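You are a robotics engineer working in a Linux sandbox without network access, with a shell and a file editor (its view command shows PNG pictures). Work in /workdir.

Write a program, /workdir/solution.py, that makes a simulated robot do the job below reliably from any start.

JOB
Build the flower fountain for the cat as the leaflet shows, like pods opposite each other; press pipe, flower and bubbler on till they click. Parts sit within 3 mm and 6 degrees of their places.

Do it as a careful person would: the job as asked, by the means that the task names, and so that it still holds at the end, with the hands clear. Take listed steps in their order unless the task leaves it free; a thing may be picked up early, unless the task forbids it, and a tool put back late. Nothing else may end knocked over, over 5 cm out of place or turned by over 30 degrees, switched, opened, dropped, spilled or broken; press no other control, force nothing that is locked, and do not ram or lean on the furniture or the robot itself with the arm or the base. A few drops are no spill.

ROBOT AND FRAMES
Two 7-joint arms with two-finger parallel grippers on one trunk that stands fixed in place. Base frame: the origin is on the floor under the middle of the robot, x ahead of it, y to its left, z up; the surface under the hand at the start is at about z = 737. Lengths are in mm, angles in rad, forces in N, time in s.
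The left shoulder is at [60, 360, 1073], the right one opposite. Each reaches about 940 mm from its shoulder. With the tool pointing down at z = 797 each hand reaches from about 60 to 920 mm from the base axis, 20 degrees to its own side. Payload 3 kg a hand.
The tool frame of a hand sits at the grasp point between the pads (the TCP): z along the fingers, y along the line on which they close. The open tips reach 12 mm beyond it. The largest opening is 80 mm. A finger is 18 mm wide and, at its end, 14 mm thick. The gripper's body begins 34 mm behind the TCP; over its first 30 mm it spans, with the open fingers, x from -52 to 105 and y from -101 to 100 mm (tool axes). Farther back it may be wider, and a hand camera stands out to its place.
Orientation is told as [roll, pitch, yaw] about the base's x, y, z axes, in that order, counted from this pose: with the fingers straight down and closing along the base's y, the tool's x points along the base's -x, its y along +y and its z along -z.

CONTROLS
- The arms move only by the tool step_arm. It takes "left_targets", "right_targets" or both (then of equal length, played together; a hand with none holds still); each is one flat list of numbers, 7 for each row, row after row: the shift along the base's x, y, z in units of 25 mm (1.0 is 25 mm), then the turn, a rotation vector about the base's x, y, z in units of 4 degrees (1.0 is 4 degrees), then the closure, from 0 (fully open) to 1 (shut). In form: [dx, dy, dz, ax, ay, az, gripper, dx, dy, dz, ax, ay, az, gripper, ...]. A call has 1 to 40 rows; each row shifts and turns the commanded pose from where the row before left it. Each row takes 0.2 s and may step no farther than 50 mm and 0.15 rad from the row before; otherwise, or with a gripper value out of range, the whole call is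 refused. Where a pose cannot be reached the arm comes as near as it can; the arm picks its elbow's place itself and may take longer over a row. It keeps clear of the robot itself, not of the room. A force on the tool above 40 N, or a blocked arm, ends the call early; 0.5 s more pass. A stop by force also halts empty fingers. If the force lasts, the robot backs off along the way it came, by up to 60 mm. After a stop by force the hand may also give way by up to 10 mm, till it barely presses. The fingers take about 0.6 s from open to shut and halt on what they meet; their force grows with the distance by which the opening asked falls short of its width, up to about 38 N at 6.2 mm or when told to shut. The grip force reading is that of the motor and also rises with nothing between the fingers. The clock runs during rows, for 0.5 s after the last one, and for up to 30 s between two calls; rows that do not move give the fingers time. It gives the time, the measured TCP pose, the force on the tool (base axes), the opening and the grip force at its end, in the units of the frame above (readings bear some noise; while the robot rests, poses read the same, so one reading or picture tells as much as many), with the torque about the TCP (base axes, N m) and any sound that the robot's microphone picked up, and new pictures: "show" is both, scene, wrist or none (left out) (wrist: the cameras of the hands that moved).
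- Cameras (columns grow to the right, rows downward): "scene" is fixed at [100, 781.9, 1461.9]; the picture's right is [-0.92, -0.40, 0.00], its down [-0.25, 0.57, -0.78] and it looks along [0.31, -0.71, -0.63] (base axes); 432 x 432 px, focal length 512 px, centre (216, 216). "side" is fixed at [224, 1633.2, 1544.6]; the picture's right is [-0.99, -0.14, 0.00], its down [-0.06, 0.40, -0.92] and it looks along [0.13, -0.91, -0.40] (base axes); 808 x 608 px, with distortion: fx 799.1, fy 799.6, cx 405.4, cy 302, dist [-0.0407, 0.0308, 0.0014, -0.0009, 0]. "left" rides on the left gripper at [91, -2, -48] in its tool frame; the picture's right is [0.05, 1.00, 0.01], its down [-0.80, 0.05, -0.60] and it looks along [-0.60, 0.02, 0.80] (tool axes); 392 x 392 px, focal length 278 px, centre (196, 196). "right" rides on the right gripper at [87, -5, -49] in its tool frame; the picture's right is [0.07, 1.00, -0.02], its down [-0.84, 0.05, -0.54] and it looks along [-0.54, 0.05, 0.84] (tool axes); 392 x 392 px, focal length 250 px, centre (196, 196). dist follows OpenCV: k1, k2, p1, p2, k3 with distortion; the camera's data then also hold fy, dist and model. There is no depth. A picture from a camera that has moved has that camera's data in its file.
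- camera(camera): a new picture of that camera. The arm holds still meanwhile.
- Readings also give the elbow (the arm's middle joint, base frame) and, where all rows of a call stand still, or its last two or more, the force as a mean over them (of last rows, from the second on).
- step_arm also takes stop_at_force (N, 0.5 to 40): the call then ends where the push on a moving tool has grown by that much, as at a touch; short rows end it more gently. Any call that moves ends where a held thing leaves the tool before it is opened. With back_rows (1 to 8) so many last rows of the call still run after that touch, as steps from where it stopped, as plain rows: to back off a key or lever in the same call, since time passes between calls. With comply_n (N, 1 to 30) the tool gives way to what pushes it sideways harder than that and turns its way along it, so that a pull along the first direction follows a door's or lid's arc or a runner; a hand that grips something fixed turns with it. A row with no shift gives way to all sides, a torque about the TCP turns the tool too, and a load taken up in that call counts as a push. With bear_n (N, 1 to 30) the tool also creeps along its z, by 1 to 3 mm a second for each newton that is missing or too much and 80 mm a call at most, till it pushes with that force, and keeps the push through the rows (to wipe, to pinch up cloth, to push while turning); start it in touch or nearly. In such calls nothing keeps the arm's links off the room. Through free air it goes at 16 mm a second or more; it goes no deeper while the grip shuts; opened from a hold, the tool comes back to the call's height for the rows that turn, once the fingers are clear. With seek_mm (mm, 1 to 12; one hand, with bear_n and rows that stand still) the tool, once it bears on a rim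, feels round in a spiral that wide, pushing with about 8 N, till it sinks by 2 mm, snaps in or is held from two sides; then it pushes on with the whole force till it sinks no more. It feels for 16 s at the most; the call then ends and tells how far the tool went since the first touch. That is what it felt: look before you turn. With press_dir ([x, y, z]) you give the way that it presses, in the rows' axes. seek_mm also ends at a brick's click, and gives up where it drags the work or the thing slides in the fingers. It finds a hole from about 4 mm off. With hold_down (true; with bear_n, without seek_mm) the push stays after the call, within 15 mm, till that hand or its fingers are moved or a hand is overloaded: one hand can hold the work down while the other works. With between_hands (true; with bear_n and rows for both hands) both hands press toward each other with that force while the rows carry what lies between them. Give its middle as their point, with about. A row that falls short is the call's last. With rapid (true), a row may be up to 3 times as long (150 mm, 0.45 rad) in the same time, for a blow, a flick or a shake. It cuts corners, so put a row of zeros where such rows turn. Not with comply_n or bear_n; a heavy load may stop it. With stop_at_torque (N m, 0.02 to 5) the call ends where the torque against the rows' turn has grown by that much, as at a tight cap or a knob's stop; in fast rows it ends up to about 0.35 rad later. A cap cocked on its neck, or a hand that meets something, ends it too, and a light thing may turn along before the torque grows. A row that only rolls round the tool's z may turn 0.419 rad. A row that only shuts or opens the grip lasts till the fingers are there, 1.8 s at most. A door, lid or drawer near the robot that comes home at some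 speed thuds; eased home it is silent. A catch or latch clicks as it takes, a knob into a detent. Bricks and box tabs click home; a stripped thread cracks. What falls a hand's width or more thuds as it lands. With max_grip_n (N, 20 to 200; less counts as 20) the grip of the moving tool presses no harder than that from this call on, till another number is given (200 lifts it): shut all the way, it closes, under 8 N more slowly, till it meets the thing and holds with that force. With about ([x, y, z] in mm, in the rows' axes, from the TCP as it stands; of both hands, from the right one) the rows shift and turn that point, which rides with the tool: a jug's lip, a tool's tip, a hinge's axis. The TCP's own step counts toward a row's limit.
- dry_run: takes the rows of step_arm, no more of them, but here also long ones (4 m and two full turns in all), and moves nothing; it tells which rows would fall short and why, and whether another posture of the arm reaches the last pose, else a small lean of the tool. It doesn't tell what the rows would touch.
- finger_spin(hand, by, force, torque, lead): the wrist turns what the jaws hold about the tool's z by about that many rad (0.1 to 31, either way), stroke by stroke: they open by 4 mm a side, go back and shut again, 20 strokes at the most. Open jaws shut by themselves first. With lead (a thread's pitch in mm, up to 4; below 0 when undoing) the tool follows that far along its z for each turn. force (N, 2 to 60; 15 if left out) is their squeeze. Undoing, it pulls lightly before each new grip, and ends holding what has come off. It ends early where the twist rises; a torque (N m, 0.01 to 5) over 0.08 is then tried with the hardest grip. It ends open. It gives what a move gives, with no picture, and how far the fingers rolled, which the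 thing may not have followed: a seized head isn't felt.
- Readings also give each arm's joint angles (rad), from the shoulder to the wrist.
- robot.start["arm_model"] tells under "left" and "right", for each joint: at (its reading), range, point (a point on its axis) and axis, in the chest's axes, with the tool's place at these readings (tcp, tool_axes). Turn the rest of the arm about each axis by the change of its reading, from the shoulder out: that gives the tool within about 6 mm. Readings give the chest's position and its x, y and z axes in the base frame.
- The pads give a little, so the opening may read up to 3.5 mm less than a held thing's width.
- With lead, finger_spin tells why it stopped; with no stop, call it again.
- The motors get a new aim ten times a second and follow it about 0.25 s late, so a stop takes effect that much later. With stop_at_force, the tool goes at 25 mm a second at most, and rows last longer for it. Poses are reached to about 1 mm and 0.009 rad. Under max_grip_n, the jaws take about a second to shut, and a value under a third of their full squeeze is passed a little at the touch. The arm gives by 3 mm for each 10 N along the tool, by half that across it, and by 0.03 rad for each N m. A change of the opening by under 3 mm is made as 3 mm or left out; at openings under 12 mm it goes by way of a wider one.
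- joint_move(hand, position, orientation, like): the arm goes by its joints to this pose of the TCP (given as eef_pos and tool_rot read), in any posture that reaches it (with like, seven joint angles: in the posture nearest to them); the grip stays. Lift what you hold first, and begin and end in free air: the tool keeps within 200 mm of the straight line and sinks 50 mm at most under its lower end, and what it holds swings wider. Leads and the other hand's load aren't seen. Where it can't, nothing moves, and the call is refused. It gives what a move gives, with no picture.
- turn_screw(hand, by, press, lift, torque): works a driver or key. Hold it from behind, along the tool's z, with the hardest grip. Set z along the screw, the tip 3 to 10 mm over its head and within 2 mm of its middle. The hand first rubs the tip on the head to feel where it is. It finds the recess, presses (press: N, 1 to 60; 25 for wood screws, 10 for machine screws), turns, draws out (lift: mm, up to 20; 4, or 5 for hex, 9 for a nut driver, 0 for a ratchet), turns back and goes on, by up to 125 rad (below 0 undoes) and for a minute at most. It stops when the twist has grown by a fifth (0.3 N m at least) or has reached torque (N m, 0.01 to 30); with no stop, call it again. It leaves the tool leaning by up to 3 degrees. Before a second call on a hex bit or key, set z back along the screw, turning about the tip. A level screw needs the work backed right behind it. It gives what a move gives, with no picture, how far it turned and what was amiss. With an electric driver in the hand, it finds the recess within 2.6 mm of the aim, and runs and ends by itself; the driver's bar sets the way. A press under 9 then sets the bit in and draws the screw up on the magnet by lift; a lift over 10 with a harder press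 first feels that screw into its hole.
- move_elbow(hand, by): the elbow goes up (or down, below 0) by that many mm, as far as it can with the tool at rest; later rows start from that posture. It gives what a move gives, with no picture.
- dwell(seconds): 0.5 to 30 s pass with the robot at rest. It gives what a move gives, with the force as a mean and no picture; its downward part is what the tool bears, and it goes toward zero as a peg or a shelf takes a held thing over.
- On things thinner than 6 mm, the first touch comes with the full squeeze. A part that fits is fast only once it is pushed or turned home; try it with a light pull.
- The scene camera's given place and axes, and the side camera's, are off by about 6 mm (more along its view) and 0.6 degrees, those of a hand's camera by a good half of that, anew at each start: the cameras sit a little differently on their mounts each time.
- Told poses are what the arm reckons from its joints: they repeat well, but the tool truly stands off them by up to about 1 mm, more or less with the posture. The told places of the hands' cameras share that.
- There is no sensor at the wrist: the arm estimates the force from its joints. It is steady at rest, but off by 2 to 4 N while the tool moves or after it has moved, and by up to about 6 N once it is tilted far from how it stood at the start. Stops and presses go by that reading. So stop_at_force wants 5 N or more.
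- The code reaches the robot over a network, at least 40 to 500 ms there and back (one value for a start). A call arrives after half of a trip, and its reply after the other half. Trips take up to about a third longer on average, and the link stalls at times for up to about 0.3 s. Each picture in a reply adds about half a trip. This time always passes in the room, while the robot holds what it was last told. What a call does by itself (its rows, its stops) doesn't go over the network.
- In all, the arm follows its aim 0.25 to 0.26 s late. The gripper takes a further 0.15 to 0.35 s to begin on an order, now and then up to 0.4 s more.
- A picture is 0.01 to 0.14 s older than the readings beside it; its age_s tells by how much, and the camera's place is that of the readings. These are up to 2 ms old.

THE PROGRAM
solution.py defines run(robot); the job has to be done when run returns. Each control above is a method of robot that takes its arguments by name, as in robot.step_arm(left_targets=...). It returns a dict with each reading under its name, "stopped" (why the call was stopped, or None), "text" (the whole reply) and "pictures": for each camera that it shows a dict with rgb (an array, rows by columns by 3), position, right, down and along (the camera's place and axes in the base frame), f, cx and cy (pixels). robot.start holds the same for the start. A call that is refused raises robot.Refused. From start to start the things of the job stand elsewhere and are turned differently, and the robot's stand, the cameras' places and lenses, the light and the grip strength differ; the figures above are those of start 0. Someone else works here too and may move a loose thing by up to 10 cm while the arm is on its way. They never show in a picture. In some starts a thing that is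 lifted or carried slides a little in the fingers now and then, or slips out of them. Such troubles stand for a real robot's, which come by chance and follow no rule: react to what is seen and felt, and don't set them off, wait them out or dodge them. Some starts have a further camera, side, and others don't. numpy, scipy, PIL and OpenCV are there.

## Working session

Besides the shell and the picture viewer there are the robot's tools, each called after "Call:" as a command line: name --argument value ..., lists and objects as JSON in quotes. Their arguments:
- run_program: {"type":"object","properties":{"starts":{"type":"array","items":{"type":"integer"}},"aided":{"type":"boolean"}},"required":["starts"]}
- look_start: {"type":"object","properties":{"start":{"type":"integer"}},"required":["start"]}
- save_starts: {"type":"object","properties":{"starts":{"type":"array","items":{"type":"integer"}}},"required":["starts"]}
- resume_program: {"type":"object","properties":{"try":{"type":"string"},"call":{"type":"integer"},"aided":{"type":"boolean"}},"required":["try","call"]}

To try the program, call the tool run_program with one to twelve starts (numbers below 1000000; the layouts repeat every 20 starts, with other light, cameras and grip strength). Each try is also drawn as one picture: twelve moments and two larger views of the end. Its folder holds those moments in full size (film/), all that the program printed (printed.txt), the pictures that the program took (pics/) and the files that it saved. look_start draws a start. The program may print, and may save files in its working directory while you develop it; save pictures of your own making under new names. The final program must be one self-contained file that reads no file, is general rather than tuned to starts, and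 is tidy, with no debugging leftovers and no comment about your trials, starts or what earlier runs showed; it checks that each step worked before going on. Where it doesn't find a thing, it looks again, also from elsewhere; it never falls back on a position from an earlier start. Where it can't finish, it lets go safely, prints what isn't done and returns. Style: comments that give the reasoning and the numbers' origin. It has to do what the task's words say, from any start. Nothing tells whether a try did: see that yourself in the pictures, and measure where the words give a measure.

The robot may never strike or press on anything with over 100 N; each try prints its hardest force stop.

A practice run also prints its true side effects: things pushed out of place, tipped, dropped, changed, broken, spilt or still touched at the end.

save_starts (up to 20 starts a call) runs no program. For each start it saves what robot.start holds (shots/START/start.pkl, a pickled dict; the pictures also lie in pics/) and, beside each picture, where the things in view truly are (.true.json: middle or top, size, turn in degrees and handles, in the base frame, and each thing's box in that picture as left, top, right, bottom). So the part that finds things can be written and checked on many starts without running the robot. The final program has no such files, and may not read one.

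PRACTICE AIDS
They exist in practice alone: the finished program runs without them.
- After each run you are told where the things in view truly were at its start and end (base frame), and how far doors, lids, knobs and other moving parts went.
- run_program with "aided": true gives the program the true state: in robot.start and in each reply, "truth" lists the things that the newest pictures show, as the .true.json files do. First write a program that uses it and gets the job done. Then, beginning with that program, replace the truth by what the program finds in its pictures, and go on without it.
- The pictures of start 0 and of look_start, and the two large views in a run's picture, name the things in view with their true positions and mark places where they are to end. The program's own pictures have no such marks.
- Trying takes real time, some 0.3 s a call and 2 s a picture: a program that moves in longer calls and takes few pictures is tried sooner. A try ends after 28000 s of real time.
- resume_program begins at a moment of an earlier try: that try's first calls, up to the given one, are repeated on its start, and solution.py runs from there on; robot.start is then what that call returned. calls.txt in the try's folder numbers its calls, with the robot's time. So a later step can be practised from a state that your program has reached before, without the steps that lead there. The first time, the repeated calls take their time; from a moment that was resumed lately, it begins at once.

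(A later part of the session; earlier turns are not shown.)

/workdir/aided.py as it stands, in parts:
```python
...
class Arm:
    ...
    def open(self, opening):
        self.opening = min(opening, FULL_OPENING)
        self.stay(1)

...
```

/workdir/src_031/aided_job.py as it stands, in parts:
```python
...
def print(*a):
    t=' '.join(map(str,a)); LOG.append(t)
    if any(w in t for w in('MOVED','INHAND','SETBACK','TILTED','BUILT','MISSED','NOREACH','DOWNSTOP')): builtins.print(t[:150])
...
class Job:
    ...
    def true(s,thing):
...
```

Call:
run_program --starts '[175,204,205,206,207,208,209,210,211,212,213,214]' --aided true

```text
start 175: the program ran to its end; ended at 822 s after 539 calls; force stops 0; side effects: none; picture: runs/032_start175/film.png
truly, at the start (base frame, mm): fountain pump middle [503.0, -166.0, 770.0], turned -164.0 degrees; pump foam block middle [519.0, 406.0, 763.0], turned 84.0 degrees; pump foam block middle [769.0, -258.0, 763.0], turned 40.0 degrees; filter carrier middle [709.0, 354.0, 766.0], turned -175.0 degrees; charcoal pod middle [528.0, 290.0, 760.0], turned -63.0 degrees; resin pod middle [469.0, 31.0, 760.0], turned 5.0 degrees; charcoal pod middle [524.0, 117.0, 760.0], turned 85.0 degrees; resin pod middle [545.0, 207.0, 760.0], turned 43.0 degrees; drinking dish middle [678.0, -133.0, 764.0], turned -14.0 degrees; leaf collar middle [477.0, -245.0, 758.0], turned -167.0 degrees; riser pipe middle [685.0, -289.0, 805.0], turned -87.0 degrees; flower spout middle [465.0, 296.0, 760.0], turned -8.0 degrees; spout bubbler middle [508.0, -337.0, 760.0], turned -68.0 degrees; fountain basin middle [735.0, 88.0, 775.0], turned -76.0 degrees
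truly, at the end (base frame, mm): fountain pump middle [734.0, 89.0, 776.0], turned -75.0 degrees; pump foam block middle [743.0, 53.0, 769.0], turned 104.0 degrees; pump foam block middle [726.0, 125.0, 769.0], turned 104.0 degrees; filter carrier middle [734.0, 88.0, 811.0], turned 103.0 degrees; charcoal pod middle [775.0, 63.0, 815.0], turned -79.0 degrees; resin pod middle [708.0, 48.0, 815.0], turned 19.0 degrees; charcoal pod middle [694.0, 113.0, 815.0], turned 83.0 degrees; resin pod middle [758.0, 129.0, 815.0], turned 42.0 degrees; drinking dish middle [734.0, 89.0, 836.0], turned -2.0 degrees; leaf collar middle [732.0, 87.0, 860.0], turned -148.0 degrees; riser pipe middle [734.0, 89.0, 833.0], turned -57.0 degrees; flower spout middle [734.0, 89.0, 883.0], turned -32.0 degrees; spout bubbler middle [734.0, 89.0, 896.0], turned -115.0 degrees
822 The fountain is built.

start 204: the program ran to its end; ended at 1440 s after 781 calls; force stops 0; side effects: none; picture: runs/032_start204/film.png
truly, at the start (base frame, mm): fountain pump middle [444.0, 265.0, 753.0], turned -40.0 degrees; pump foam block middle [267.0, -102.0, 746.0], turned 171.0 degrees; pump foam block middle [309.0, -349.0, 746.0], turned 93.0 degrees; filter carrier middle [509.0, 83.0, 749.0], turned -175.0 degrees; charcoal pod middle [329.0, -578.0, 743.0], turned 104.0 degrees; resin pod middle [363.0, -461.0, 743.0], turned -95.0 degrees; charcoal pod middle [305.0, -273.0, 743.0], turned 28.0 degrees; resin pod middle [312.0, -496.0, 743.0], turned -131.0 degrees; drinking dish middle [514.0, -384.0, 747.0], turned -109.0 degrees; leaf collar middle [246.0, -176.0, 741.0], turned 61.0 degrees; riser pipe middle [444.0, -521.0, 788.0], turned -83.0 degrees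; flower spout middle [345.0, 37.0, 743.0], turned -9.0 degrees; spout bubbler middle [283.0, 180.0, 743.0], turned -171.0 degrees; fountain basin middle [504.0, -115.0, 759.0], turned -81.0 degrees; fountain leaflet middle [778.0, -170.0, 865.0], turned -97.0 degrees
truly, at the end (base frame, mm): fountain pump middle [505.0, -115.0, 759.0], turned 98.0 degrees; pump foam block middle [510.0, -151.0, 753.0], turned 99.0 degrees; pump foam block middle [499.0, -78.0, 753.0], turned 99.0 degrees; filter carrier middle [504.0, -115.0, 794.0], turned -171.0 degrees; charcoal pod middle [533.0, -76.0, 798.0], turned 173.0 degrees; resin pod middle [466.0, -86.0, 798.0], turned -26.0 degrees; charcoal pod middle [476.0, -154.0, 798.0], turned 36.0 degrees; resin pod middle [543.0, -142.0, 798.0], turned -122.0 degrees; drinking dish middle [505.0, -115.0, 819.0], turned -81.0 degrees; leaf collar middle [506.0, -113.0, 843.0], turned 65.0 degrees; riser pipe middle [505.0, -115.0, 817.0], turned -31.0 degrees; flower spout middle [505.0, -115.0, 866.0], turned -36.0 degrees; spout bubbler middle [505.0, -115.0, 880.0], turned -177.0 degrees
161 the pump slipped out of the fingers.
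877 the filter carrier slipped out of the fingers.
1440 The fountain is built.

start 205: the program ran to its end; ended at 882 s after 557 calls; force stops 0; side effects: none; picture: runs/032_start205/film.png
truly, at the start (base frame, mm): fountain pump middle [645.0, -297.0, 753.0], turned -49.0 degrees; pump foam block middle [541.0, -44.0, 746.0], turned 35.0 degrees; pump foam block middle [498.0, -7.0, 746.0], turned 6.0 degrees; filter carrier middle [770.0, 286.0, 749.0], turned 21.0 degrees; charcoal pod middle [553.0, -469.0, 743.0], turned -124.0 degrees; resin pod middle [525.0, 312.0, 743.0], turned 32.0 degrees; charcoal pod middle [614.0, 80.0, 743.0], turned 15.0 degrees; resin pod middle [516.0, -405.0, 743.0], turned 109.0 degrees; drinking dish middle [780.0, -278.0, 747.0], turned 166.0 degrees; leaf collar middle [700.0, 111.0, 741.0], turned 125.0 degrees; riser pipe middle [679.0, -425.0, 788.0], turned -92.0 degrees; flower spout middle [576.0, 7.0, 743.0], turned 5.0 degrees; spout bubbler middle [580.0, -144.0, 743.0], turned -109.0 degrees; fountain basin middle [749.0, -72.0, 759.0], turned -133.0 degrees
truly, at the end (base frame, mm): fountain pump middle [750.0, -72.0, 759.0], turned 47.0 degrees; pump foam block middle [723.0, -99.0, 753.0], turned 46.0 degrees; pump foam block middle [774.0, -45.0, 753.0], turned 47.0 degrees; filter carrier middle [750.0, -72.0, 794.0], turned 47.0 degrees; charcoal pod middle [751.0, -120.0, 798.0], turned -108.0 degrees; resin pod middle [797.0, -70.0, 798.0], turned -12.0 degrees; charcoal pod middle [748.0, -24.0, 798.0], turned 3.0 degrees; resin pod middle [702.0, -73.0, 798.0], turned 140.0 degrees; drinking dish middle [751.0, -72.0, 819.0], turned -178.0 degrees; leaf collar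 middle [749.0, -70.0, 843.0], turned 119.0 degrees; riser pipe middle [750.0, -72.0, 817.0], turned -61.0 degrees; flower spout middle [750.0, -72.0, 866.0], turned 2.0 degrees; spout bubbler middle [750.0, -72.0, 880.0], turned -107.0 degrees
882 The fountain is built.

start 206: the program ran to its end; ended at 2136 s after 1373 calls; force stops 0; side effects: none; picture: runs/032_start206/film.png
truly, at the start (base frame, mm): fountain pump middle [765.0, 333.0, 768.0], turned 103.0 degrees; pump foam block middle [641.0, 13.0, 761.0], turned 162.0 degrees; pump foam block middle [944.0, 418.0, 761.0], turned -79.0 degrees; filter carrier middle [702.0, -205.0, 764.0], turned 67.0 degrees; charcoal pod middle [570.0, -31.0, 758.0], turned 45.0 degrees; resin pod middle [576.0, -134.0, 758.0], turned -20.0 degrees; charcoal pod middle [654.0, 134.0, 758.0], turned 60.0 degrees; resin pod middle [515.0, -253.0, 758.0], turned -145.0 degrees; drinking dish middle [992.0, 254.0, 762.0], turned 75.0 degrees; leaf collar middle [698.0, 215.0, 755.0], turned -108.0 degrees; riser pipe middle [607.0, -287.0, 803.0], turned -129.0 degrees; flower spout middle [808.0, 184.0, 758.0], turned 78.0 degrees; spout bubbler middle [456.0, -160.0, 758.0], turned -51.0 degrees; fountain basin middle [770.0, 11.0, 773.0], turned -88.0 degrees
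truly, at the end (base frame, mm): fountain pump middle [771.0, 12.0, 774.0], turned 92.0 degrees; pump foam block middle [771.0, -26.0, 767.0], turned 92.0 degrees; pump foam block middle [769.0, 48.0, 767.0], turned -88.0 degrees; filter carrier middle [770.0, 11.0, 809.0], turned 92.0 degrees; charcoal pod middle [804.0, 47.0, 813.0], turned 62.0 degrees; resin pod middle [734.0, 44.0, 813.0], turned -4.0 degrees; charcoal pod middle [737.0, -23.0, 813.0], turned 123.0 degrees; resin pod middle [805.0, -22.0, 813.0], turned -128.0 degrees; drinking dish middle [992.0, 254.0, 762.0], turned 75.0 degrees; leaf collar middle [698.0, 215.0, 755.0], turned -108.0 degrees; riser pipe middle [771.0, 12.0, 831.0], turned -99.0 degrees; flower spout middle [851.0, 233.0, 758.0], turned 11.0 degrees; spout bubbler middle [456.0, -160.0, 758.0], turned -51.0 degrees; green toothbrush handle middle [302.0, -937.0, 830.0], turned -147.0 degrees; rinsing beaker middle [201.0, -881.0, 783.0], turned -122.0 degrees
52 the left camera's pictures don't agree with each other.
152 the right camera's pictures don't agree with each other.
844 the charcoal pod slipped out of the fingers.
1080 no hand can get at the drinking dish.
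1156 no hand can get at the drinking dish.
1238 the left arm finds no way.
1321 the left arm finds no way.
1401 the left arm finds no way.
1483 the left arm finds no way.
1562 the left arm finds no way.
1643 the left arm finds no way.
1726 the left arm finds no way.
1808 the left arm finds no way.
1888 the left arm finds no way.
1968 the left arm finds no way.
2050 the left arm finds no way.
2132 the left arm finds no way.
2136 Not built in: drinking dish, leaf collar, flower, bubbler

start 207: the program ran to its end; ended at 774 s after 523 calls; force stops 0; side effects: none; picture: runs/032_start207/film.png
truly, at the start (base frame, mm): fountain pump middle [335.0, 188.0, 760.0], turned -72.0 degrees; pump foam block middle [312.0, 534.0, 753.0], turned 16.0 degrees; pump foam block middle [390.0, -7.0, 753.0], turned -45.0 degrees; filter carrier middle [558.0, 372.0, 756.0], turned 44.0 degrees; charcoal pod middle [746.0, -129.0, 750.0], turned -116.0 degrees; resin pod middle [351.0, 30.0, 750.0], turned -97.0 degrees; charcoal pod middle [401.0, -188.0, 750.0], turned -27.0 degrees; resin pod middle [385.0, 267.0, 750.0], turned 106.0 degrees; drinking dish middle [592.0, -109.0, 754.0], turned -83.0 degrees; leaf collar middle [432.0, 556.0, 748.0], turned -25.0 degrees; riser pipe middle [599.0, -261.0, 795.0], turned -82.0 degrees; flower spout middle [621.0, 209.0, 750.0], turned 26.0 degrees; spout bubbler middle [346.0, 325.0, 750.0], turned -42.0 degrees; fountain basin middle [513.0, 116.0, 765.0], turned -124.0 degrees
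truly, at the end (base frame, mm): fountain pump middle [513.0, 116.0, 766.0], turned -123.0 degrees; pump foam block middle [492.0, 85.0, 759.0], turned -122.0 degrees; pump foam block middle [534.0, 147.0, 759.0], turned 56.0 degrees; filter carrier middle [513.0, 115.0, 801.0], turned 57.0 degrees; charcoal pod middle [503.0, 161.0, 805.0], turned -74.0 degrees; resin pod middle [466.0, 105.0, 805.0], turned -70.0 degrees; charcoal pod middle [524.0, 68.0, 805.0], turned 0.0 degrees; resin pod middle [561.0, 125.0, 805.0], turned 103.0 degrees; drinking dish middle [514.0, 115.0, 826.0], turned -78.0 degrees; leaf collar middle [514.0, 113.0, 850.0], turned -87.0 degrees; riser pipe middle [513.0, 116.0, 823.0], turned -44.0 degrees; flower spout middle [513.0, 116.0, 872.0], turned 12.0 degrees; spout bubbler middle [513.0, 115.0, 886.0], turned -57.0 degrees
774 The fountain is built.

start 208: the program ran to its end; ended at 956 s after 523 calls; force stops 0; side effects: none; picture: runs/032_start208/film.png
truly, at the start (base frame, mm): fountain pump middle [524.0, 55.0, 761.0], turned -173.0 degrees; pump foam block middle [548.0, 11.0, 754.0], turned 128.0 degrees; pump foam block middle [443.0, 125.0, 754.0], turned -70.0 degrees; filter carrier middle [752.0, -181.0, 757.0], turned -92.0 degrees; charcoal pod middle [494.0, 175.0, 751.0], turned 126.0 degrees; resin pod middle [516.0, 362.0, 751.0], turned 145.0 degrees; charcoal pod middle [701.0, 240.0, 751.0], turned -92.0 degrees; resin pod middle [902.0, -272.0, 751.0], turned -26.0 degrees; drinking dish middle [518.0, 498.0, 755.0], turned -87.0 degrees; leaf collar middle [594.0, -139.0, 749.0], turned 21.0 degrees; riser pipe middle [739.0, -307.0, 796.0], turned -92.0 degrees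; flower spout middle [604.0, 287.0, 751.0], turned -61.0 degrees; spout bubbler middle [529.0, -69.0, 751.0], turned -67.0 degrees; fountain basin middle [726.0, 70.0, 767.0], turned -40.0 degrees
truly, at the end (base frame, mm): fountain pump middle [726.0, 69.0, 767.0], turned 140.0 degrees; pump foam block middle [754.0, 45.0, 761.0], turned 140.0 degrees; pump foam block middle [698.0, 93.0, 761.0], turned -40.0 degrees; filter carrier middle [727.0, 70.0, 802.0], turned 139.0 degrees; charcoal pod middle [731.0, 22.0, 806.0], turned 115.0 degrees; resin pod middle [775.0, 73.0, 806.0], turned 119.0 degrees; charcoal pod middle [723.0, 117.0, 806.0], turned 32.0 degrees; resin pod middle [679.0, 66.0, 806.0], turned -21.0 degrees; drinking dish middle [727.0, 69.0, 827.0], turned -130.0 degrees; leaf collar middle [729.0, 70.0, 851.0], turned 31.0 degrees; riser pipe middle [726.0, 69.0, 825.0], turned -57.0 degrees; flower spout middle [726.0, 69.0, 874.0], turned -86.0 degrees; spout bubbler middle [726.0, 69.0, 888.0], turned -47.0 degrees
955 The fountain is built.

start 209: the program ran to its end; ended at 795 s after 499 calls; force stops 0; side effects: none; picture: runs/032_start209/film.png
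truly, at the start (base frame, mm): fountain pump middle [520.0, -13.0, 760.0], turned -87.0 degrees; pump foam block middle [622.0, 235.0, 753.0], turned -10.0 degrees; pump foam block middle [679.0, 292.0, 753.0], turned 169.0 degrees; filter carrier middle [797.0, 85.0, 756.0], turned 141.0 degrees; charcoal pod middle [507.0, 112.0, 750.0], turned -40.0 degrees; resin pod middle [421.0, -280.0, 750.0], turned 103.0 degrees; charcoal pod middle [582.0, 25.0, 750.0], turned -22.0 degrees; resin pod middle [526.0, 245.0, 750.0], turned 134.0 degrees; drinking dish middle [576.0, -316.0, 754.0], turned 83.0 degrees; leaf collar middle [457.0, -39.0, 748.0], turned -64.0 degrees; riser pipe middle [537.0, -470.0, 795.0], turned -104.0 degrees; flower spout middle [383.0, -469.0, 750.0], turned 177.0 degrees; spout bubbler middle [499.0, -145.0, 750.0], turned -60.0 degrees; fountain basin middle [688.0, -94.0, 765.0], turned -67.0 degrees; fountain leaflet middle [946.0, -213.0, 872.0], turned -104.0 degrees
truly, at the end (base frame, mm): fountain pump middle [688.0, -93.0, 766.0], turned -66.0 degrees; pump foam block middle [702.0, -127.0, 759.0], turned 114.0 degrees; pump foam block middle [673.0, -60.0, 759.0], turned 113.0 degrees; filter carrier middle [688.0, -93.0, 801.0], turned 113.0 degrees; charcoal pod middle [731.0, -112.0, 805.0], turned -78.0 degrees; resin pod middle [705.0, -49.0, 805.0], turned 125.0 degrees; charcoal pod middle [643.0, -75.0, 805.0], turned -134.0 degrees; resin pod middle [669.0, -137.0, 805.0], turned 112.0 degrees; drinking dish middle [688.0, -93.0, 826.0], turned 98.0 degrees; leaf collar middle [689.0, -95.0, 850.0], turned -67.0 degrees; riser pipe middle [688.0, -93.0, 823.0], turned -66.0 degrees; flower spout middle [688.0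, -93.0, 873.0], turned -157.0 degrees; spout bubbler middle [688.0, -93.0, 886.0], turned -68.0 degrees
795 The fountain is built.

start 210: the program ran to its end; ended at 865 s after 539 calls; force stops 0; side effects: none; picture: runs/032_start210/film.png
truly, at the start (base frame, mm): fountain pump middle [534.0, 2.0, 769.0], turned 127.0 degrees; pump foam block middle [442.0, 522.0, 762.0], turned -112.0 degrees; pump foam block middle [464.0, 236.0, 762.0], turned 19.0 degrees; filter carrier middle [716.0, -101.0, 765.0], turned 177.0 degrees; charcoal pod middle [610.0, -311.0, 759.0], turned -75.0 degrees; resin pod middle [535.0, 240.0, 759.0], turned 57.0 degrees; charcoal pod middle [490.0, 387.0, 759.0], turned 109.0 degrees; resin pod middle [594.0, 503.0, 759.0], turned 78.0 degrees; drinking dish middle [668.0, 342.0, 763.0], turned -89.0 degrees; leaf collar middle [549.0, -121.0, 757.0], turned 179.0 degrees; riser pipe middle [669.0, -248.0, 804.0], turned -85.0 degrees; flower spout middle [496.0, 159.0, 759.0], turned -19.0 degrees; spout bubbler middle [444.0, -122.0, 759.0], turned -6.0 degrees; fountain basin middle [627.0, 112.0, 775.0], turned -76.0 degrees; fountain leaflet middle [928.0, 193.0, 881.0], turned -97.0 degrees
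truly, at the end (base frame, mm): fountain pump middle [627.0, 111.0, 776.0], turned 104.0 degrees; pump foam block middle [617.0, 147.0, 769.0], turned 104.0 degrees; pump foam block middle [636.0, 76.0, 769.0], turned -78.0 degrees; filter carrier middle [626.0, 111.0, 810.0], turned -166.0 degrees; charcoal pod middle [601.0, 69.0, 814.0], turned -31.0 degrees; resin pod middle [667.0, 87.0, 814.0], turned 40.0 degrees; charcoal pod middle [651.0, 152.0, 814.0], turned 93.0 degrees; resin pod middle [586.0, 135.0, 814.0], turned 32.0 degrees; drinking dish middle [628.0, 111.0, 835.0], turned -106.0 degrees; leaf collar middle [625.0, 110.0, 859.0], turned -148.0 degrees; riser pipe middle [627.0, 111.0, 833.0], turned -57.0 degrees; flower spout middle [627.0, 111.0, 882.0], turned -31.0 degrees; spout bubbler middle [627.0, 111.0, 896.0], turned 22.0 degrees
137 the pump is not where it was.
865 The fountain is built.

start 211: the program ran to its end; ended at 903 s after 565 calls; force stops 0; side effects: none; picture: runs/032_start211/film.png
truly, at the start (base frame, mm): fountain pump middle [438.0, -5.0, 767.0], turned -58.0 degrees; pump foam block middle [371.0, 140.0, 760.0], turned 171.0 degrees; pump foam block middle [450.0, 70.0, 760.0], turned 57.0 degrees; filter carrier middle [549.0, 294.0, 763.0], turned 12.0 degrees; charcoal pod middle [481.0, -258.0, 757.0], turned 129.0 degrees; resin pod middle [478.0, -183.0, 757.0], turned -20.0 degrees; charcoal pod middle [441.0, -409.0, 757.0], turned 10.0 degrees; resin pod middle [370.0, -16.0, 757.0], turned -88.0 degrees; drinking dish middle [643.0, -205.0, 761.0], turned -68.0 degrees; leaf collar middle [427.0, -119.0, 754.0], turned 18.0 degrees; riser pipe middle [598.0, -374.0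, 802.0], turned -87.0 degrees; flower spout middle [361.0, 297.0, 757.0], turned -163.0 degrees; spout bubbler middle [384.0, 406.0, 757.0], turned 180.0 degrees; fountain basin middle [632.0, 23.0, 772.0], turned -103.0 degrees; fountain leaflet middle [915.0, 0.0, 878.0], turned -85.0 degrees
truly, at the end (base frame, mm): fountain pump middle [632.0, 22.0, 773.0], turned -103.0 degrees; pump foam block middle [624.0, -13.0, 766.0], turned -103.0 degrees; pump foam block middle [639.0, 58.0, 766.0], turned 77.0 degrees; filter carrier middle [632.0, 23.0, 808.0], turned 77.0 degrees; charcoal pod middle [606.0, 63.0, 812.0], turned 161.0 degrees; resin pod middle [673.0, 48.0, 812.0], turned -2.0 degrees; charcoal pod middle [658.0, -18.0, 812.0], turned 43.0 degrees; resin pod middle [591.0, -2.0, 812.0], turned -71.0 degrees; drinking dish middle [632.0, 22.0, 833.0], turned -58.0 degrees; leaf collar middle [634.0, 23.0, 856.0], turned 42.0 degrees; riser pipe middle [632.0, 22.0, 830.0], turned -54.0 degrees; flower spout middle [632.0, 22.0, 879.0], turned 167.0 degrees; spout bubbler middle [632.0, 22.0, 893.0], turned 137.0 degrees
260 the foam block is not where it was.
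902 The fountain is built.

start 212: the program ran to its end; ended at 898 s after 515 calls; force stops 0; side effects: none; picture: runs/032_start212/film.png
truly, at the start (base frame, mm): fountain pump middle [449.0, 454.0, 770.0], turned 174.0 degrees; pump foam block middle [359.0, 95.0, 763.0], turned -123.0 degrees; pump foam block middle [651.0, 278.0, 763.0], turned 137.0 degrees; filter carrier middle [662.0, -112.0, 766.0], turned 171.0 degrees; charcoal pod middle [357.0, 414.0, 760.0], turned -32.0 degrees; resin pod middle [374.0, 194.0, 760.0], turned -68.0 degrees; charcoal pod middle [508.0, -195.0, 760.0], turned -111.0 degrees; resin pod middle [410.0, 59.0, 760.0], turned -58.0 degrees; drinking dish middle [593.0, 411.0, 764.0], turned -80.0 degrees; leaf collar middle [493.0, -111.0, 758.0], turned -77.0 degrees; riser pipe middle [582.0, -242.0, 805.0], turned -86.0 degrees; flower spout middle [391.0, -234.0, 760.0], turned 108.0 degrees; spout bubbler middle [468.0, 651.0, 760.0], turned -171.0 degrees; fountain basin middle [557.0, 172.0, 775.0], turned -79.0 degrees
truly, at the end (base frame, mm): fountain pump middle [557.0, 172.0, 776.0], turned 102.0 degrees; pump foam block middle [549.0, 208.0, 769.0], turned -79.0 degrees; pump foam block middle [564.0, 137.0, 769.0], turned 101.0 degrees; filter carrier middle [557.0, 172.0, 811.0], turned 101.0 degrees; charcoal pod middle [517.0, 199.0, 815.0], turned 54.0 degrees; resin pod middle [530.0, 132.0, 815.0], turned -56.0 degrees; charcoal pod middle [596.0, 146.0, 815.0], turned -85.0 degrees; resin pod middle [584.0, 212.0, 815.0], turned -31.0 degrees; drinking dish middle [558.0, 172.0, 836.0], turned -108.0 degrees; leaf collar middle [559.0, 171.0, 860.0], turned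 -43.0 degrees; riser pipe middle [557.0, 172.0, 833.0], turned -45.0 degrees; flower spout middle [557.0, 172.0, 882.0], turned 147.0 degrees; spout bubbler middle [557.0, 172.0, 896.0], turned 126.0 degrees; rinsing beaker middle [594.0, -956.0, 785.0], turned -86.0 degrees
897 The fountain is built.

start 213: the program ran to its end; ended at 803 s after 521 calls; force stops 0; side effects: none; picture: runs/032_start213/film.png
truly, at the start (base frame, mm): fountain pump middle [407.0, 149.0, 753.0], turned 5.0 degrees; pump foam block middle [421.0, 294.0, 746.0], turned -97.0 degrees; pump foam block middle [347.0, 492.0, 746.0], turned -71.0 degrees; filter carrier middle [688.0, -71.0, 749.0], turned 95.0 degrees; charcoal pod middle [383.0, 433.0, 743.0], turned -96.0 degrees; resin pod middle [439.0, 15.0, 743.0], turned 1.0 degrees; charcoal pod middle [550.0, -81.0, 743.0], turned 139.0 degrees; resin pod middle [540.0, -300.0, 743.0], turned -46.0 degrees; drinking dish middle [602.0, 366.0, 747.0], turned -66.0 degrees; leaf collar middle [710.0, -293.0, 740.0], turned 156.0 degrees; riser pipe middle [680.0, -222.0, 788.0], turned -77.0 degrees; flower spout middle [463.0, -60.0, 743.0], turned -132.0 degrees; spout bubbler middle [447.0, 107.0, 742.0], turned 34.0 degrees; fountain basin middle [603.0, 114.0, 758.0], turned -63.0 degrees; fountain leaflet middle [886.0, 324.0, 864.0], turned -72.0 degrees
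truly, at the end (base frame, mm): fountain pump middle [604.0, 114.0, 759.0], turned -64.0 degrees; pump foam block middle [620.0, 82.0, 752.0], turned -63.0 degrees; pump foam block middle [587.0, 147.0, 752.0], turned -63.0 degrees; filter carrier middle [604.0, 114.0, 794.0], turned 117.0 degrees; charcoal pod middle [589.0, 69.0, 798.0], turned -144.0 degrees; resin pod middle [650.0, 100.0, 798.0], turned 13.0 degrees; charcoal pod middle [618.0, 159.0, 798.0], turned 173.0 degrees; resin pod middle [558.0, 129.0, 798.0], turned -4.0 degrees; drinking dish middle [604.0, 114.0, 819.0], turned -93.0 degrees; leaf collar middle [602.0, 114.0, 842.0], turned -174.0 degrees; riser pipe middle [604.0, 114.0, 816.0], turned -51.0 degrees; flower spout middle [604.0, 114.0, 865.0], turned -108.0 degrees; spout bubbler middle [604.0, 114.0, 879.0], turned 46.0 degrees
803 The fountain is built.

start 214: the program ran to its end; ended at 851 s after 528 calls; force stops 0; side effects: none; picture: runs/032_start214/film.png
truly, at the start (base frame, mm): fountain pump middle [603.0, -204.0, 767.0], turned -18.0 degrees; pump foam block middle [484.0, -99.0, 760.0], turned -74.0 degrees; pump foam block middle [543.0, 56.0, 760.0], turned 83.0 degrees; filter carrier middle [708.0, 126.0, 763.0], turned -62.0 degrees; charcoal pod middle [534.0, -47.0, 757.0], turned -175.0 degrees; resin pod middle [470.0, -318.0, 757.0], turned 175.0 degrees; charcoal pod middle [778.0, 329.0, 757.0], turned 85.0 degrees; resin pod middle [529.0, 317.0, 757.0], turned -67.0 degrees; drinking dish middle [725.0, -343.0, 761.0], turned -11.0 degrees; leaf collar middle [612.0, 353.0, 754.0], turned -101.0 degrees; riser pipe middle [616.0, -463.0, 802.0], turned -114.0 degrees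; flower spout middle [527.0, -402.0, 757.0], turned -114.0 degrees; spout bubbler middle [442.0, -159.0, 756.0], turned -173.0 degrees; fountain basin middle [683.0, -84.0, 772.0], turned -108.0 degrees; fountain leaflet middle [985.0, -143.0, 878.0], turned -97.0 degrees
truly, at the end (base frame, mm): fountain pump middle [683.0, -83.0, 773.0], turned 72.0 degrees; pump foam block middle [671.0, -118.0, 766.0], turned -108.0 degrees; pump foam block middle [694.0, -49.0, 766.0], turned 72.0 degrees; filter carrier middle [683.0, -83.0, 808.0], turned 163.0 degrees; charcoal pod middle [705.0, -126.0, 812.0], turned 167.0 degrees; resin pod middle [725.0, -61.0, 812.0], turned -172.0 degrees; charcoal pod middle [660.0, -40.0, 812.0], turned 53.0 degrees; resin pod middle [640.0, -106.0, 812.0], turned -99.0 degrees; drinking dish middle [683.0, -83.0, 833.0], turned 13.0 degrees; leaf collar middle [681.0, -85.0, 856.0], turned -143.0 degrees; riser pipe middle [683.0, -83.0, 830.0], turned -88.0 degrees; flower spout middle [683.0, -83.0, 879.0], turned -107.0 degrees; spout bubbler middle [683.0, -83.0, 893.0], turned -175.0 degrees
851 The fountain is built.
```

View /workdir/runs/032_start206/film.png

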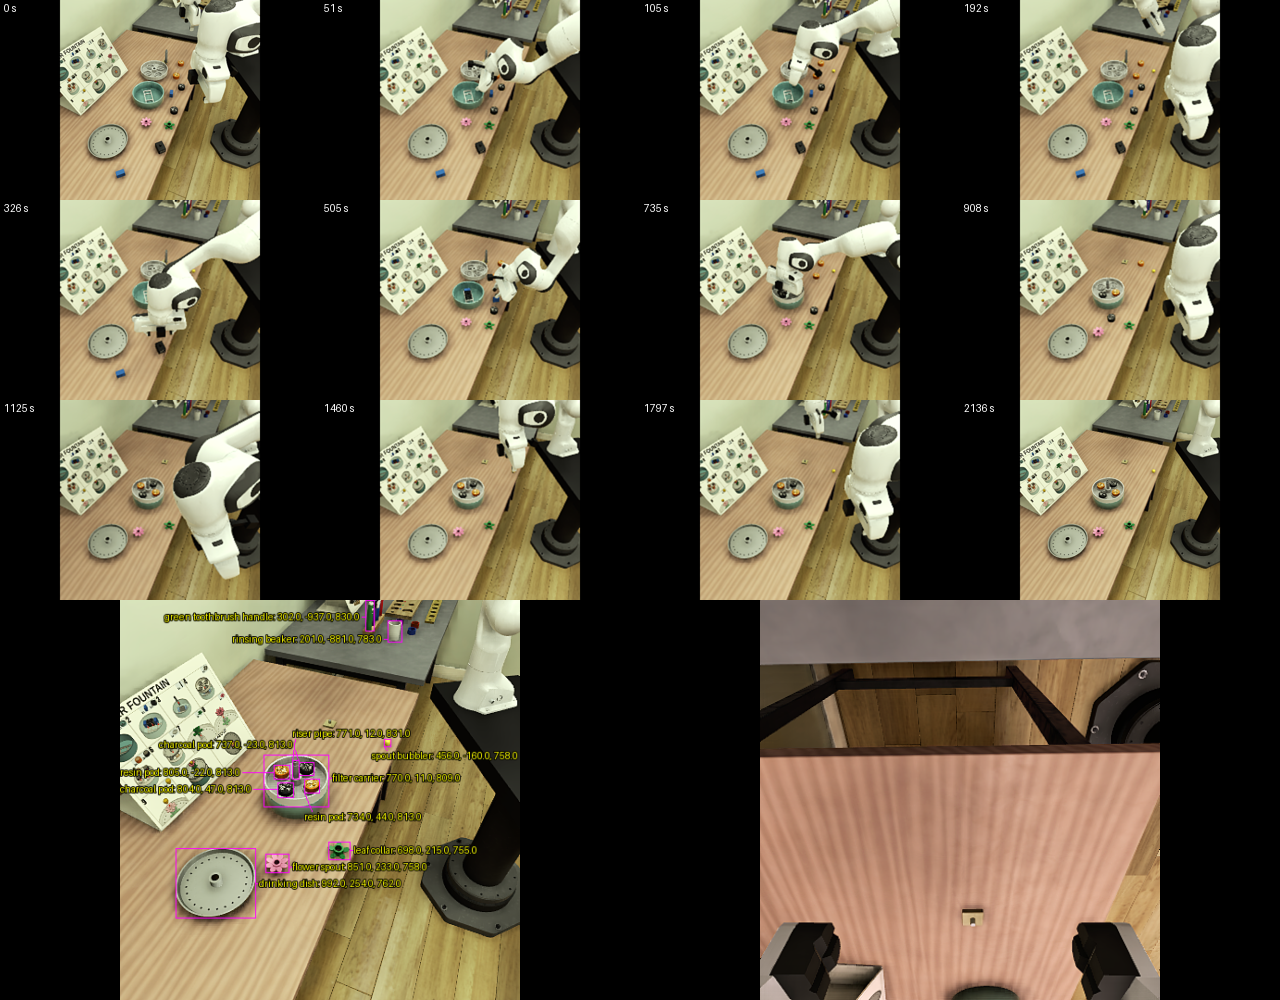

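```bash
cd /workdir && awk '$1<=260' runs/032_start206/log.txt | cut -c1-190 | head -90; echo ......; awk '$1>=1060 && $1<=1330' runs/032_start206/log.txt | grep -v -E "^ *[0-9.]+      [a-z]" | cut -c1-260 | head -70
```

```text
   9.7   shot 0 survey left [ 480.1  429.9 1059.5] [-0.2 31.4] J [-0.017, -0.01, -0.113]
  13.5   shot 1 survey left [ 479.6  130.3 1060. ] [ 0.6 31.7] J [0.258, 0.119, 0.155]
  16.4   shot 2 survey left [ 600.2  129.7 1060.5] [0.  5.9] J [0.265, 0.182, 0.134]
  20.1   shot 3 survey left [ 599.7  430.2 1060.2] [0.  5.8] J [-0.03, 0.056, -0.096]
  22.4   shot 4 survey right [ 479.7 -429.7 1059.7] [ 0.  31.5] J [0.044, -0.009, -0.175]
  26.3   shot 5 survey right [ 480.4 -130.5 1060. ] [-0.1 31.6] J [0.314, 0.119, 0.098]
  29.2   shot 6 survey right [ 600.1 -129.8 1060.9] [0.  5.7] J [0.318, 0.18, 0.079]
  32.9   shot 7 survey right [ 599.8 -430.4 1060. ] [0.  5.7] J [0.019, 0.056, -0.147]
  43.6   shot 8 calibrate left [725.6  37.1 913.6] [-26.1 -11.7] J [0.34, 0.665, 0.131]
  51.8   ELBOW left [0.333, 0.665, 0.066, 1.813, -0.841, 0.103, -2.262] [303.9, 270.1, 1270.7] 
  51.8   shot 9 calibrate left [713.8  32.7 880. ] [162.3  34.2] J [0.333, 0.665, 0.066]
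  51.8 PRINT Looking again: the left camera's pictures don't agree with each other.
  67.7   shot 10 survey left [ 420.1  560.2 1060. ] [17.2 17.2] J [0.239, -0.281, -0.675]
  72.1   shot 11 survey left [ 379.7  149.7 1059.8] [-23.2  11.4] J [0.705, -0.377, -0.129]
  75.4   shot 12 survey left [ 630.4  159.9 1060.5] [-23.   22.9] J [0.564, 0.468, -0.283]
  79.5   shot 13 survey left [ 639.4  521.1 1060.1] [ 0.2 23.1] J [0.162, 0.482, -0.513]
  81.8   shot 14 survey right [ 420.1 -560.7 1060. ] [-17.2  17.2] J [-0.237, -0.223, -0.232]
  86.2   shot 15 survey right [ 379.6 -149.6 1059.5] [22.6 11.5] J [0.265, -0.387, 0.278]
  89.5   shot 16 survey right [ 630.6 -159.7 1060.2] [23.2 22.8] J [0.187, 0.461, 0.204]
  93.4   shot 17 survey right [ 639.6 -520.6 1060.3] [ 0.2 23.1] J [-0.202, 0.436, -0.045]
 105.2   shot 18 calibrate left [724.4  35.  914.2] [-26.3 -11.6] J [0.623, 0.67, -0.201]
 112.0   shot 19 calibrate left [712.6  30.  880. ] [162.1  34.6] J [0.374, 0.665, 0.026]
 126.5   shot 20 calibrate right [ 723.4 -227.1  867.2] [-74.4   0.2] J [0.206, 0.634, -0.01]
 129.4   shot 21 calibrate right [ 737.7 -276.9  874.2] [-74.5  28.7] J [-0.148, 0.731, 0.202]
 133.9   shot 22 calibrate right [ 666.6 -236.4  902.9] [ 11.7 -11.7] J [-0.08, 0.375, 0.276]
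 138.6   shot 23 calibrate right [ 715.8 -171.   874.4] [97.5 29.1] J [0.134, 0.757, 0.339]
 142.7   ELBOW right [-0.175, 0.686, 0.436, 1.686, -0.356, 0.848, -1.285] [320.0, -370.0, 1270.0] 
 142.7   shot 24 calibrate right [ 722.4 -221.7  868. ] [97.4 -0.4] J [-0.175, 0.686, 0.436]
 148.9   ELBOW right [0.147, 0.627, 0.061, 1.712, -0.051, 0.801, -2.967] [307.9, -317.9, 1280.9] 
 148.9   shot 25 calibrate right [ 720.5 -225.4  867.4] [-176.8    0.2] J [0.147, 0.627, 0.061]
 152.1   shot 26 calibrate right [ 657.  -228.7  868. ] [-176.8   34.5] J [0.581, 0.482, -0.407]
 152.1 PRINT Looking again: the right camera's pictures don't agree with each other.
 172.1   ELBOW right [1.447, 0.215, -1.642, 2.068, 0.077, 1.627, -0.284] [149.0, -309.0, 1382.9] 
 174.2   shot 27 survey left [ 480.1  430.8 1059.4] [ 0.4 31.5] J [-0.099, -0.007, -0.033]
 177.9   shot 28 survey left [ 479.8  129.2 1060. ] [-0.3 31.6] J [0.188, 0.12, 0.232]
 180.9   shot 29 survey left [ 600.3  130.5 1060.6] [0.1 5.5] J [0.197, 0.178, 0.206]
 184.4   shot 30 survey left [ 599.4  430.5 1059.4] [-0.1  5.8] J [-0.094, 0.056, -0.031]
 187.9   ELBOW right [1.51, 0.11, -1.677, 2.07, 0.01, 1.627, -0.197] [143.0, -339.2, 1388.0] 
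 187.9   shot 31 survey right [ 479.5 -430.2 1060.2] [-0.2 31.5] J [1.51, 0.11, -1.677]
 192.9   ELBOW right [1.381, 0.225, -1.04, 1.904, 0.344, 1.665, 0.237] [151.1, -263.9, 1371.9] 
 192.9   shot 32 survey right [ 480.1 -129.6 1059.9] [-0.1 31.5] J [1.381, 0.225, -1.04]
 197.1   ELBOW right [1.18, 0.262, -0.859, 1.845, 0.244, 1.225, 0.234] [169.0, -260.0, 1364.0] 
 197.1   shot 33 survey right [ 600.6 -129.7 1059.9] [0.  5.5] J [1.18, 0.262, -0.859]
 200.8   shot 34 survey right [ 599.4 -430.1 1060.3] [0.1 5.6] J [0.89, 0.103, -1.042]
 208.9   ELBOW right [-0.155, -0.225, -0.44, 2.477, -0.127, 0.878, -1.503] [56.9, -395.1, 1398.0] 
 213.6   shot 35 calibrate left [724.2  39.3 915.2] [-25.8 -11.3] J [0.302, 0.663, 0.176]
 220.3   shot 36 calibrate left [772.3  16.1 868.6] [162.5   0.1] J [0.175, 1.157, 0.578]
 224.9   ELBOW left [0.276, 0.67, 0.124, 1.803, -0.922, 0.122, -2.213] [308.0, 279.0, 1270.0] 
 224.9   shot 37 calibrate left [714.2  34.3 880.3] [162.4  34.2] J [0.276, 0.67, 0.124]
 239.8   shot 38 calibrate right [ 701.2 -208.7  866.6] [-72.4   0.1] J [0.335, 0.59, -0.113]
 242.8   shot 39 calibrate right [ 715.8 -256.2  877.5] [-72.4  28.4] J [-0.031, 0.658, 0.096]
 247.4   shot 40 calibrate right [ 644.8 -218.7  905.5] [ 13.3 -11.5] J [0.068, 0.321, 0.166]
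 252.0   shot 41 calibrate right [ 691.  -152.6  876.2] [100.   28.8] J [0.239, 0.684, 0.234]
 256.1   ELBOW right [-0.033, 0.609, 0.304, 1.78, -0.248, 0.789, -1.34] [306.1, -343.0, 1286.9] 
 256.1   shot 42 calibrate right [ 699.1 -202.5  866.7] [99.4  0.2] J [-0.033, 0.609, 0.304]
......
1063.4   shot 130 confirm left [784.5 -24.8 911. ] [-173.3   17.1] J [0.389, 0.969, 0.211]
1067.1   shot 131 confirm left [762.1 -48.6 902.9] [-147.1   31.6] J [0.635, 0.969, -0.037]
1080.4   shot 132 confirm left [804.1  -8.7 908.9] [88.6 31.7] J [0.501, 1.114, -0.295]
1080.4     SUP sighted 0.78 filter carrier err [-1.   0.2 -0.9] dyaw -0.2 tilt 0/0
1080.4     SUP confirm 0.84 resin pod err [-0.8  0.2 -0.3] dyaw 0.0 tilt 0/0
1080.4 PRINT Looking again: no hand can get at the drinking dish.
1095.0   shot 133 survey left [ 420.4  560.4 1060.2] [17.2 17.1] J [0.248, -0.284, -0.684]
1099.1   shot 134 survey left [ 379.6  149.4 1060.4] [-22.8  11.5] J [0.71, -0.377, -0.136]
1102.4   shot 135 survey left [ 629.9  160.5 1059.8] [-22.8  22.9] J [0.562, 0.466, -0.279]
1106.4   shot 136 survey left [ 640.3  519.8 1060. ] [-0.2 22.9] J [0.171, 0.482, -0.518]
1108.7   shot 137 survey right [ 420.3 -559.9 1059.9] [-17.2  17.3] J [-0.361, -0.216, -0.115]
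1112.8   shot 138 survey right [ 380.3 -150.1 1060.5] [22.8 11.1] J [0.164, -0.403, 0.375]
1116.2   shot 139 survey right [ 630.  -160.4 1059.3] [23.  23.3] J [0.108, 0.473, 0.305]
1120.1   shot 140 survey right [ 639.8 -520.2 1060.2] [ 0.  22.8] J [-0.307, 0.433, 0.091]
1132.5   shot 141 survey left [ 480.2  430.2 1059.6] [-0.1 31.5] J [0.339, -0.009, -0.469]
1136.3   shot 142 survey left [ 480.3  129.6 1060.6] [-0.1 31.5] J [0.578, 0.12, -0.175]
1139.2   shot 143 survey left [ 600.2  130.6 1059.8] [-0.1  5.7] J [0.564, 0.18, -0.185]
1142.9   shot 144 survey left [ 599.6  430.  1060.3] [0.2 5.7] J [0.255, 0.059, -0.387]
1145.2   shot 145 survey right [ 479.9 -429.8 1060.3] [ 0.  31.4] J [-0.258, -0.01, 0.127]
1149.0   shot 146 survey right [ 480.  -130.3 1059.9] [ 0.2 31.6] J [0.047, 0.126, 0.377]
1151.9   shot 147 survey right [ 600.6 -129.8 1059.4] [0.2 5.8] J [0.07, 0.192, 0.346]
1155.6   shot 148 survey right [ 599.5 -430.6 1059.9] [-0.2  5.8] J [-0.223, 0.056, 0.098]
1155.6 STOCK table 746.8 [array([-0.3, -0.8, -4.4]), array([ 1.3, -3.8,  4. ])]
1155.6 PRINT Looking again: no hand can get at the drinking dish.
1167.7   shot 149 survey left [ 419.7  560.2 1060. ] [17.6 17.2] J [0.157, -0.267, -0.602]
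1171.8   shot 150 survey left [ 380.   149.8 1059.7] [-23.1  11.5] J [0.632, -0.372, -0.061]
1175.2   shot 151 survey left [ 631.   159.9 1060.1] [-23.   22.7] J [0.508, 0.461, -0.211]
1179.1   shot 152 survey left [ 639.6  520.3 1060.2] [ 0.  22.9] J [0.086, 0.463, -0.41]
1181.4   shot 153 survey right [ 419.8 -560.3 1060.1] [-17.2  17.1] J [-0.461, -0.218, -0.021]
1185.5   shot 154 survey right [ 380.5 -149.6 1059.9] [22.6 11.5] J [0.08, -0.412, 0.449]
1188.9   shot 155 survey right [ 630.1 -160.3 1059.7] [23.4 22.8] J [0.044, 0.478, 0.389]
1192.8   shot 156 survey right [ 640.  -520.7 1060. ] [-0.3 23.1] J [-0.37, 0.442, 0.166]
1207.3   shot 157 survey left [ 479.8  430.  1060.7] [ 0.  31.6] J [0.232, -0.009, -0.361]
1211.0   shot 158 survey left [ 480.5  129.9 1059.1] [ 0.  31.6] J [0.482, 0.12, -0.075]
1214.0   shot 159 survey left [ 600.2  130.3 1060.4] [0.3 5.6] J [0.56, 0.178, -0.182]
1217.5   shot 160 survey left [ 599.7  429.4 1060.4] [-0.4  5.6] J [0.251, 0.059, -0.382]
1219.8   shot 161 survey right [ 480.  -429.8 1060.4] [ 0.  31.5] J [-0.333, -0.009, 0.199]
1223.5   shot 162 survey right [ 480.  -129.8 1060.1] [ 0.2 31.6] J [-0.016, 0.131, 0.447]
1226.5   shot 163 survey right [ 600.1 -130.  1059.5] [-0.2  5.6] J [0.009, 0.192, 0.408]
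1230.0   shot 164 survey right [ 600.3 -430.1 1059.7] [-0.1  5.5] J [-0.281, 0.056, 0.157]
1237.6 PRINT Looking again: the left arm finds no way.
1246.6   shot 165 survey left [ 420.1  559.9 1059.6] [17.3 17.4] J [0.106, -0.255, -0.555]
1250.7   shot 166 survey left [ 380.   149.8 1060.1] [-22.6  11. ] J [0.586, -0.377, -0.019]
1254.0   shot 167 survey left [ 629.9  160.5 1060.9] [-23.5  22.8] J [0.435, 0.452, -0.113]
1258.0   shot 168 survey left [ 640.   519.9 1059.8] [ 0.1 23.1] J [0.058, 0.461, -0.374]
1260.3   shot 169 survey right [ 420.5 -559.7 1059.7] [-17.2  17.2] J [-0.578, -0.216, 0.091]
1265.7   ELBOW right [0.086, -0.417, 0.445, 2.456, 0.201, 1.274, -0.002] [-3.2, -330.2, 1392.1] 
1265.7   shot 170 survey right [ 379.1 -150.3 1060.3] [23.  11.4] J [0.086, -0.417, 0.445]
1269.0   shot 171 survey right [ 630.7 -159.8 1059.6] [22.7 23. ] J [0.045, 0.483, 0.387]
1272.9   shot 172 survey right [ 639.5 -520.1 1060.1] [ 0.3 23. ] J [-0.333, 0.435, 0.124]
1290.1   shot 173 survey left [ 480.3  430.6 1060. ] [-0.3 31.8] J [0.194, -0.005, -0.325]
1293.8   shot 174 survey left [ 478.9  129.8 1059.9] [ 0.2 31.5] J [0.449, 0.115, -0.04]
1296.8   shot 175 survey left [ 600.5  130.1 1059.8] [0.  5.8] J [0.442, 0.18, -0.054]
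1300.3   shot 176 survey left [ 600.5  431.  1060.3] [0.1 5.7] J [0.14, 0.059, -0.269]
1302.6   shot 177 survey right [ 479.8 -430.2 1060.1] [-0.2 31.6] J [-0.291, -0.009, 0.159]
1306.4   shot 178 survey right [ 479.7 -129.9 1059.7] [-0.1 31.1] J [0.017, 0.119, 0.408]
1309.3   shot 179 survey right [ 599.7 -129.8 1059.8] [0.2 6. ] J [0.042, 0.194, 0.375]
1313.0   shot 180 survey right [ 600.3 -430.2 1059.8] [0.4 5.4] J [-0.25, 0.056, 0.126]
1320.6 PRINT Looking again: the left arm finds no way.
1329.6   shot 181 survey left [ 419.7  560.8 1059.4] [17.3 17.2] J [0.028, -0.244, -0.487]
```

Call:
save_starts --starts '[300,301,302,303,304,305,306,307,308,309,310,311,312,313,314,315,316,317,318,319]'

```text
shots/300: start.pkl, pics/000_scene.true.json, pics/000_right.true.json, pics/000_left.true.json, pics/000_side.true.json
shots/301: start.pkl, pics/000_scene.true.json, pics/000_right.true.json, pics/000_left.true.json, pics/000_side.true.json
shots/302: start.pkl, pics/000_scene.true.json, pics/000_right.true.json, pics/000_left.true.json, pics/000_side.true.json
shots/303: start.pkl, pics/000_scene.true.json, pics/000_right.true.json, pics/000_left.true.json, pics/000_side.true.json
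shots/304: start.pkl, pics/000_scene.true.json, pics/000_right.true.json, pics/000_left.true.json, pics/000_side.true.json
shots/305: start.pkl, pics/000_scene.true.json, pics/000_right.true.json, pics/000_left.true.json, pics/000_side.true.json
shots/306: start.pkl, pics/000_scene.true.json, pics/000_right.true.json, pics/000_left.true.json, pics/000_side.true.json
shots/307: start.pkl, pics/000_scene.true.json, pics/000_right.true.json, pics/000_left.true.json, pics/000_side.true.json
shots/308: start.pkl, pics/000_scene.true.json, pics/000_right.true.json, pics/000_left.true.json, pics/000_side.true.json
shots/309: start.pkl, pics/000_scene.true.json, pics/000_right.true.json, pics/000_left.true.json, pics/000_side.true.json
shots/310: start.pkl, pics/000_scene.true.json, pics/000_right.true.json, pics/000_left.true.json, pics/000_side.true.json
shots/311: start.pkl, pics/000_scene.true.json, pics/000_right.true.json, pics/000_left.true.json, pics/000_side.true.json
shots/312: start.pkl, pics/000_scene.true.json, pics/000_right.true.json, pics/000_left.true.json, pics/000_side.true.json
shots/313: start.pkl, pics/000_scene.true.json, pics/000_right.true.json, pics/000_left.true.json, pics/000_side.true.json
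shots/314: start.pkl, pics/000_scene.true.json, pics/000_right.true.json, pics/000_left.true.json, pics/000_side.true.json
shots/315: start.pkl, pics/000_scene.true.json, pics/000_right.true.json, pics/000_left.true.json, pics/000_side.true.json
shots/316: start.pkl, pics/000_scene.true.json, pics/000_right.true.json, pics/000_left.true.json, pics/000_side.true.json
shots/317: start.pkl, pics/000_scene.true.json, pics/000_right.true.json, pics/000_left.true.json, pics/000_side.true.json
shots/318: start.pkl, pics/000_scene.true.json, pics/000_right.true.json, pics/000_left.true.json, pics/000_side.true.json
shots/319: start.pkl, pics/000_scene.true.json, pics/000_right.true.json, pics/000_left.true.json, pics/000_side.true.json
```

```bash
cd /workdir && df -h . | tail -1; ls shots/300 shots/300/pics; du -sh shots/300; python - <<'EOF'
import json,glob
for f in glob.glob('shots/300/pics/*scene*.true.json'): print(open(f).read()[:700])
EOF
```

```text
/dev/vda        252G   11G   71G  13% /
shots/300:
pics
start.pkl

shots/300/pics:
000_left.json
000_left.png
000_left.true.json
000_right.json
000_right.png
000_right.true.json
000_scene.json
000_scene.png
000_scene.true.json
000_side.json
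000_side.png
000_side.true.json
4.3M	shots/300
{"time_s": 0.0, "things": [{"name": "fountain pump", "centre": [569.0, 82.0, 769.0], "size": [44.0, 34.0, 42.0], "yaw": -14.0, "tilt": 0, "foot_top_z": [748.0, 790.0], "box": [135, 222, 161, 246]}, {"name": "pump foam block", "centre": [385.0, 265.0, 762.0], "size": [18.0, 34.0, 28.0], "yaw": 128.0, "tilt": 0, "foot_top_z": [748.0, 776.0], "box": [207, 300, 228, 322]}, {"name": "pump foam block", "centre": [577.0, -257.0, 762.0], "size": [18.0, 34.0, 28.0], "yaw": -4.0, "tilt": 0, "foot_top_z": [748.0, 776.0], "box": [178, 148, 189, 158]}, {"name": "filter carrier", "centre": [665.0, -385.0, 765.0], "size": [170.0, 170.0, 34.0], "yaw": 170.0, "tilt": 0, "foot_top_z": [748.0, 782.0], "box": [
```

Call:
save_starts --starts '[320,321,322,323,324,325,326,327,328,329,330,331,332,333,334,335,336,337,338,339]'

```text
shots/320: start.pkl, pics/000_scene.true.json, pics/000_right.true.json, pics/000_left.true.json, pics/000_side.true.json
shots/321: start.pkl, pics/000_scene.true.json, pics/000_right.true.json, pics/000_left.true.json, pics/000_side.true.json
shots/322: start.pkl, pics/000_scene.true.json, pics/000_right.true.json, pics/000_left.true.json, pics/000_side.true.json
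shots/323: start.pkl, pics/000_scene.true.json, pics/000_right.true.json, pics/000_left.true.json, pics/000_side.true.json
shots/324: start.pkl, pics/000_scene.true.json, pics/000_right.true.json, pics/000_left.true.json, pics/000_side.true.json
shots/325: start.pkl, pics/000_scene.true.json, pics/000_right.true.json, pics/000_left.true.json, pics/000_side.true.json
shots/326: start.pkl, pics/000_scene.true.json, pics/000_right.true.json, pics/000_left.true.json, pics/000_side.true.json
shots/327: start.pkl, pics/000_scene.true.json, pics/000_right.true.json, pics/000_left.true.json, pics/000_side.true.json
shots/328: start.pkl, pics/000_scene.true.json, pics/000_right.true.json, pics/000_left.true.json, pics/000_side.true.json
shots/329: start.pkl, pics/000_scene.true.json, pics/000_right.true.json, pics/000_left.true.json, pics/000_side.true.json
shots/330: start.pkl, pics/000_scene.true.json, pics/000_right.true.json, pics/000_left.true.json, pics/000_side.true.json
shots/331: start.pkl, pics/000_scene.true.json, pics/000_right.true.json, pics/000_left.true.json, pics/000_side.true.json
shots/332: start.pkl, pics/000_scene.true.json, pics/000_right.true.json, pics/000_left.true.json, pics/000_side.true.json
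shots/333: start.pkl, pics/000_scene.true.json, pics/000_right.true.json, pics/000_left.true.json, pics/000_side.true.json
shots/334: start.pkl, pics/000_scene.true.json, pics/000_right.true.json, pics/000_left.true.json, pics/000_side.true.json
shots/335: start.pkl, pics/000_scene.true.json, pics/000_right.true.json, pics/000_left.true.json, pics/000_side.true.json
shots/336: start.pkl, pics/000_scene.true.json, pics/000_right.true.json, pics/000_left.true.json, pics/000_side.true.json
shots/337: start.pkl, pics/000_scene.true.json, pics/000_right.true.json, pics/000_left.true.json, pics/000_side.true.json
shots/338: start.pkl, pics/000_scene.true.json, pics/000_right.true.json, pics/000_left.true.json, pics/000_side.true.json
shots/339: start.pkl, pics/000_scene.true.json, pics/000_right.true.json, pics/000_left.true.json, pics/000_side.true.json
```

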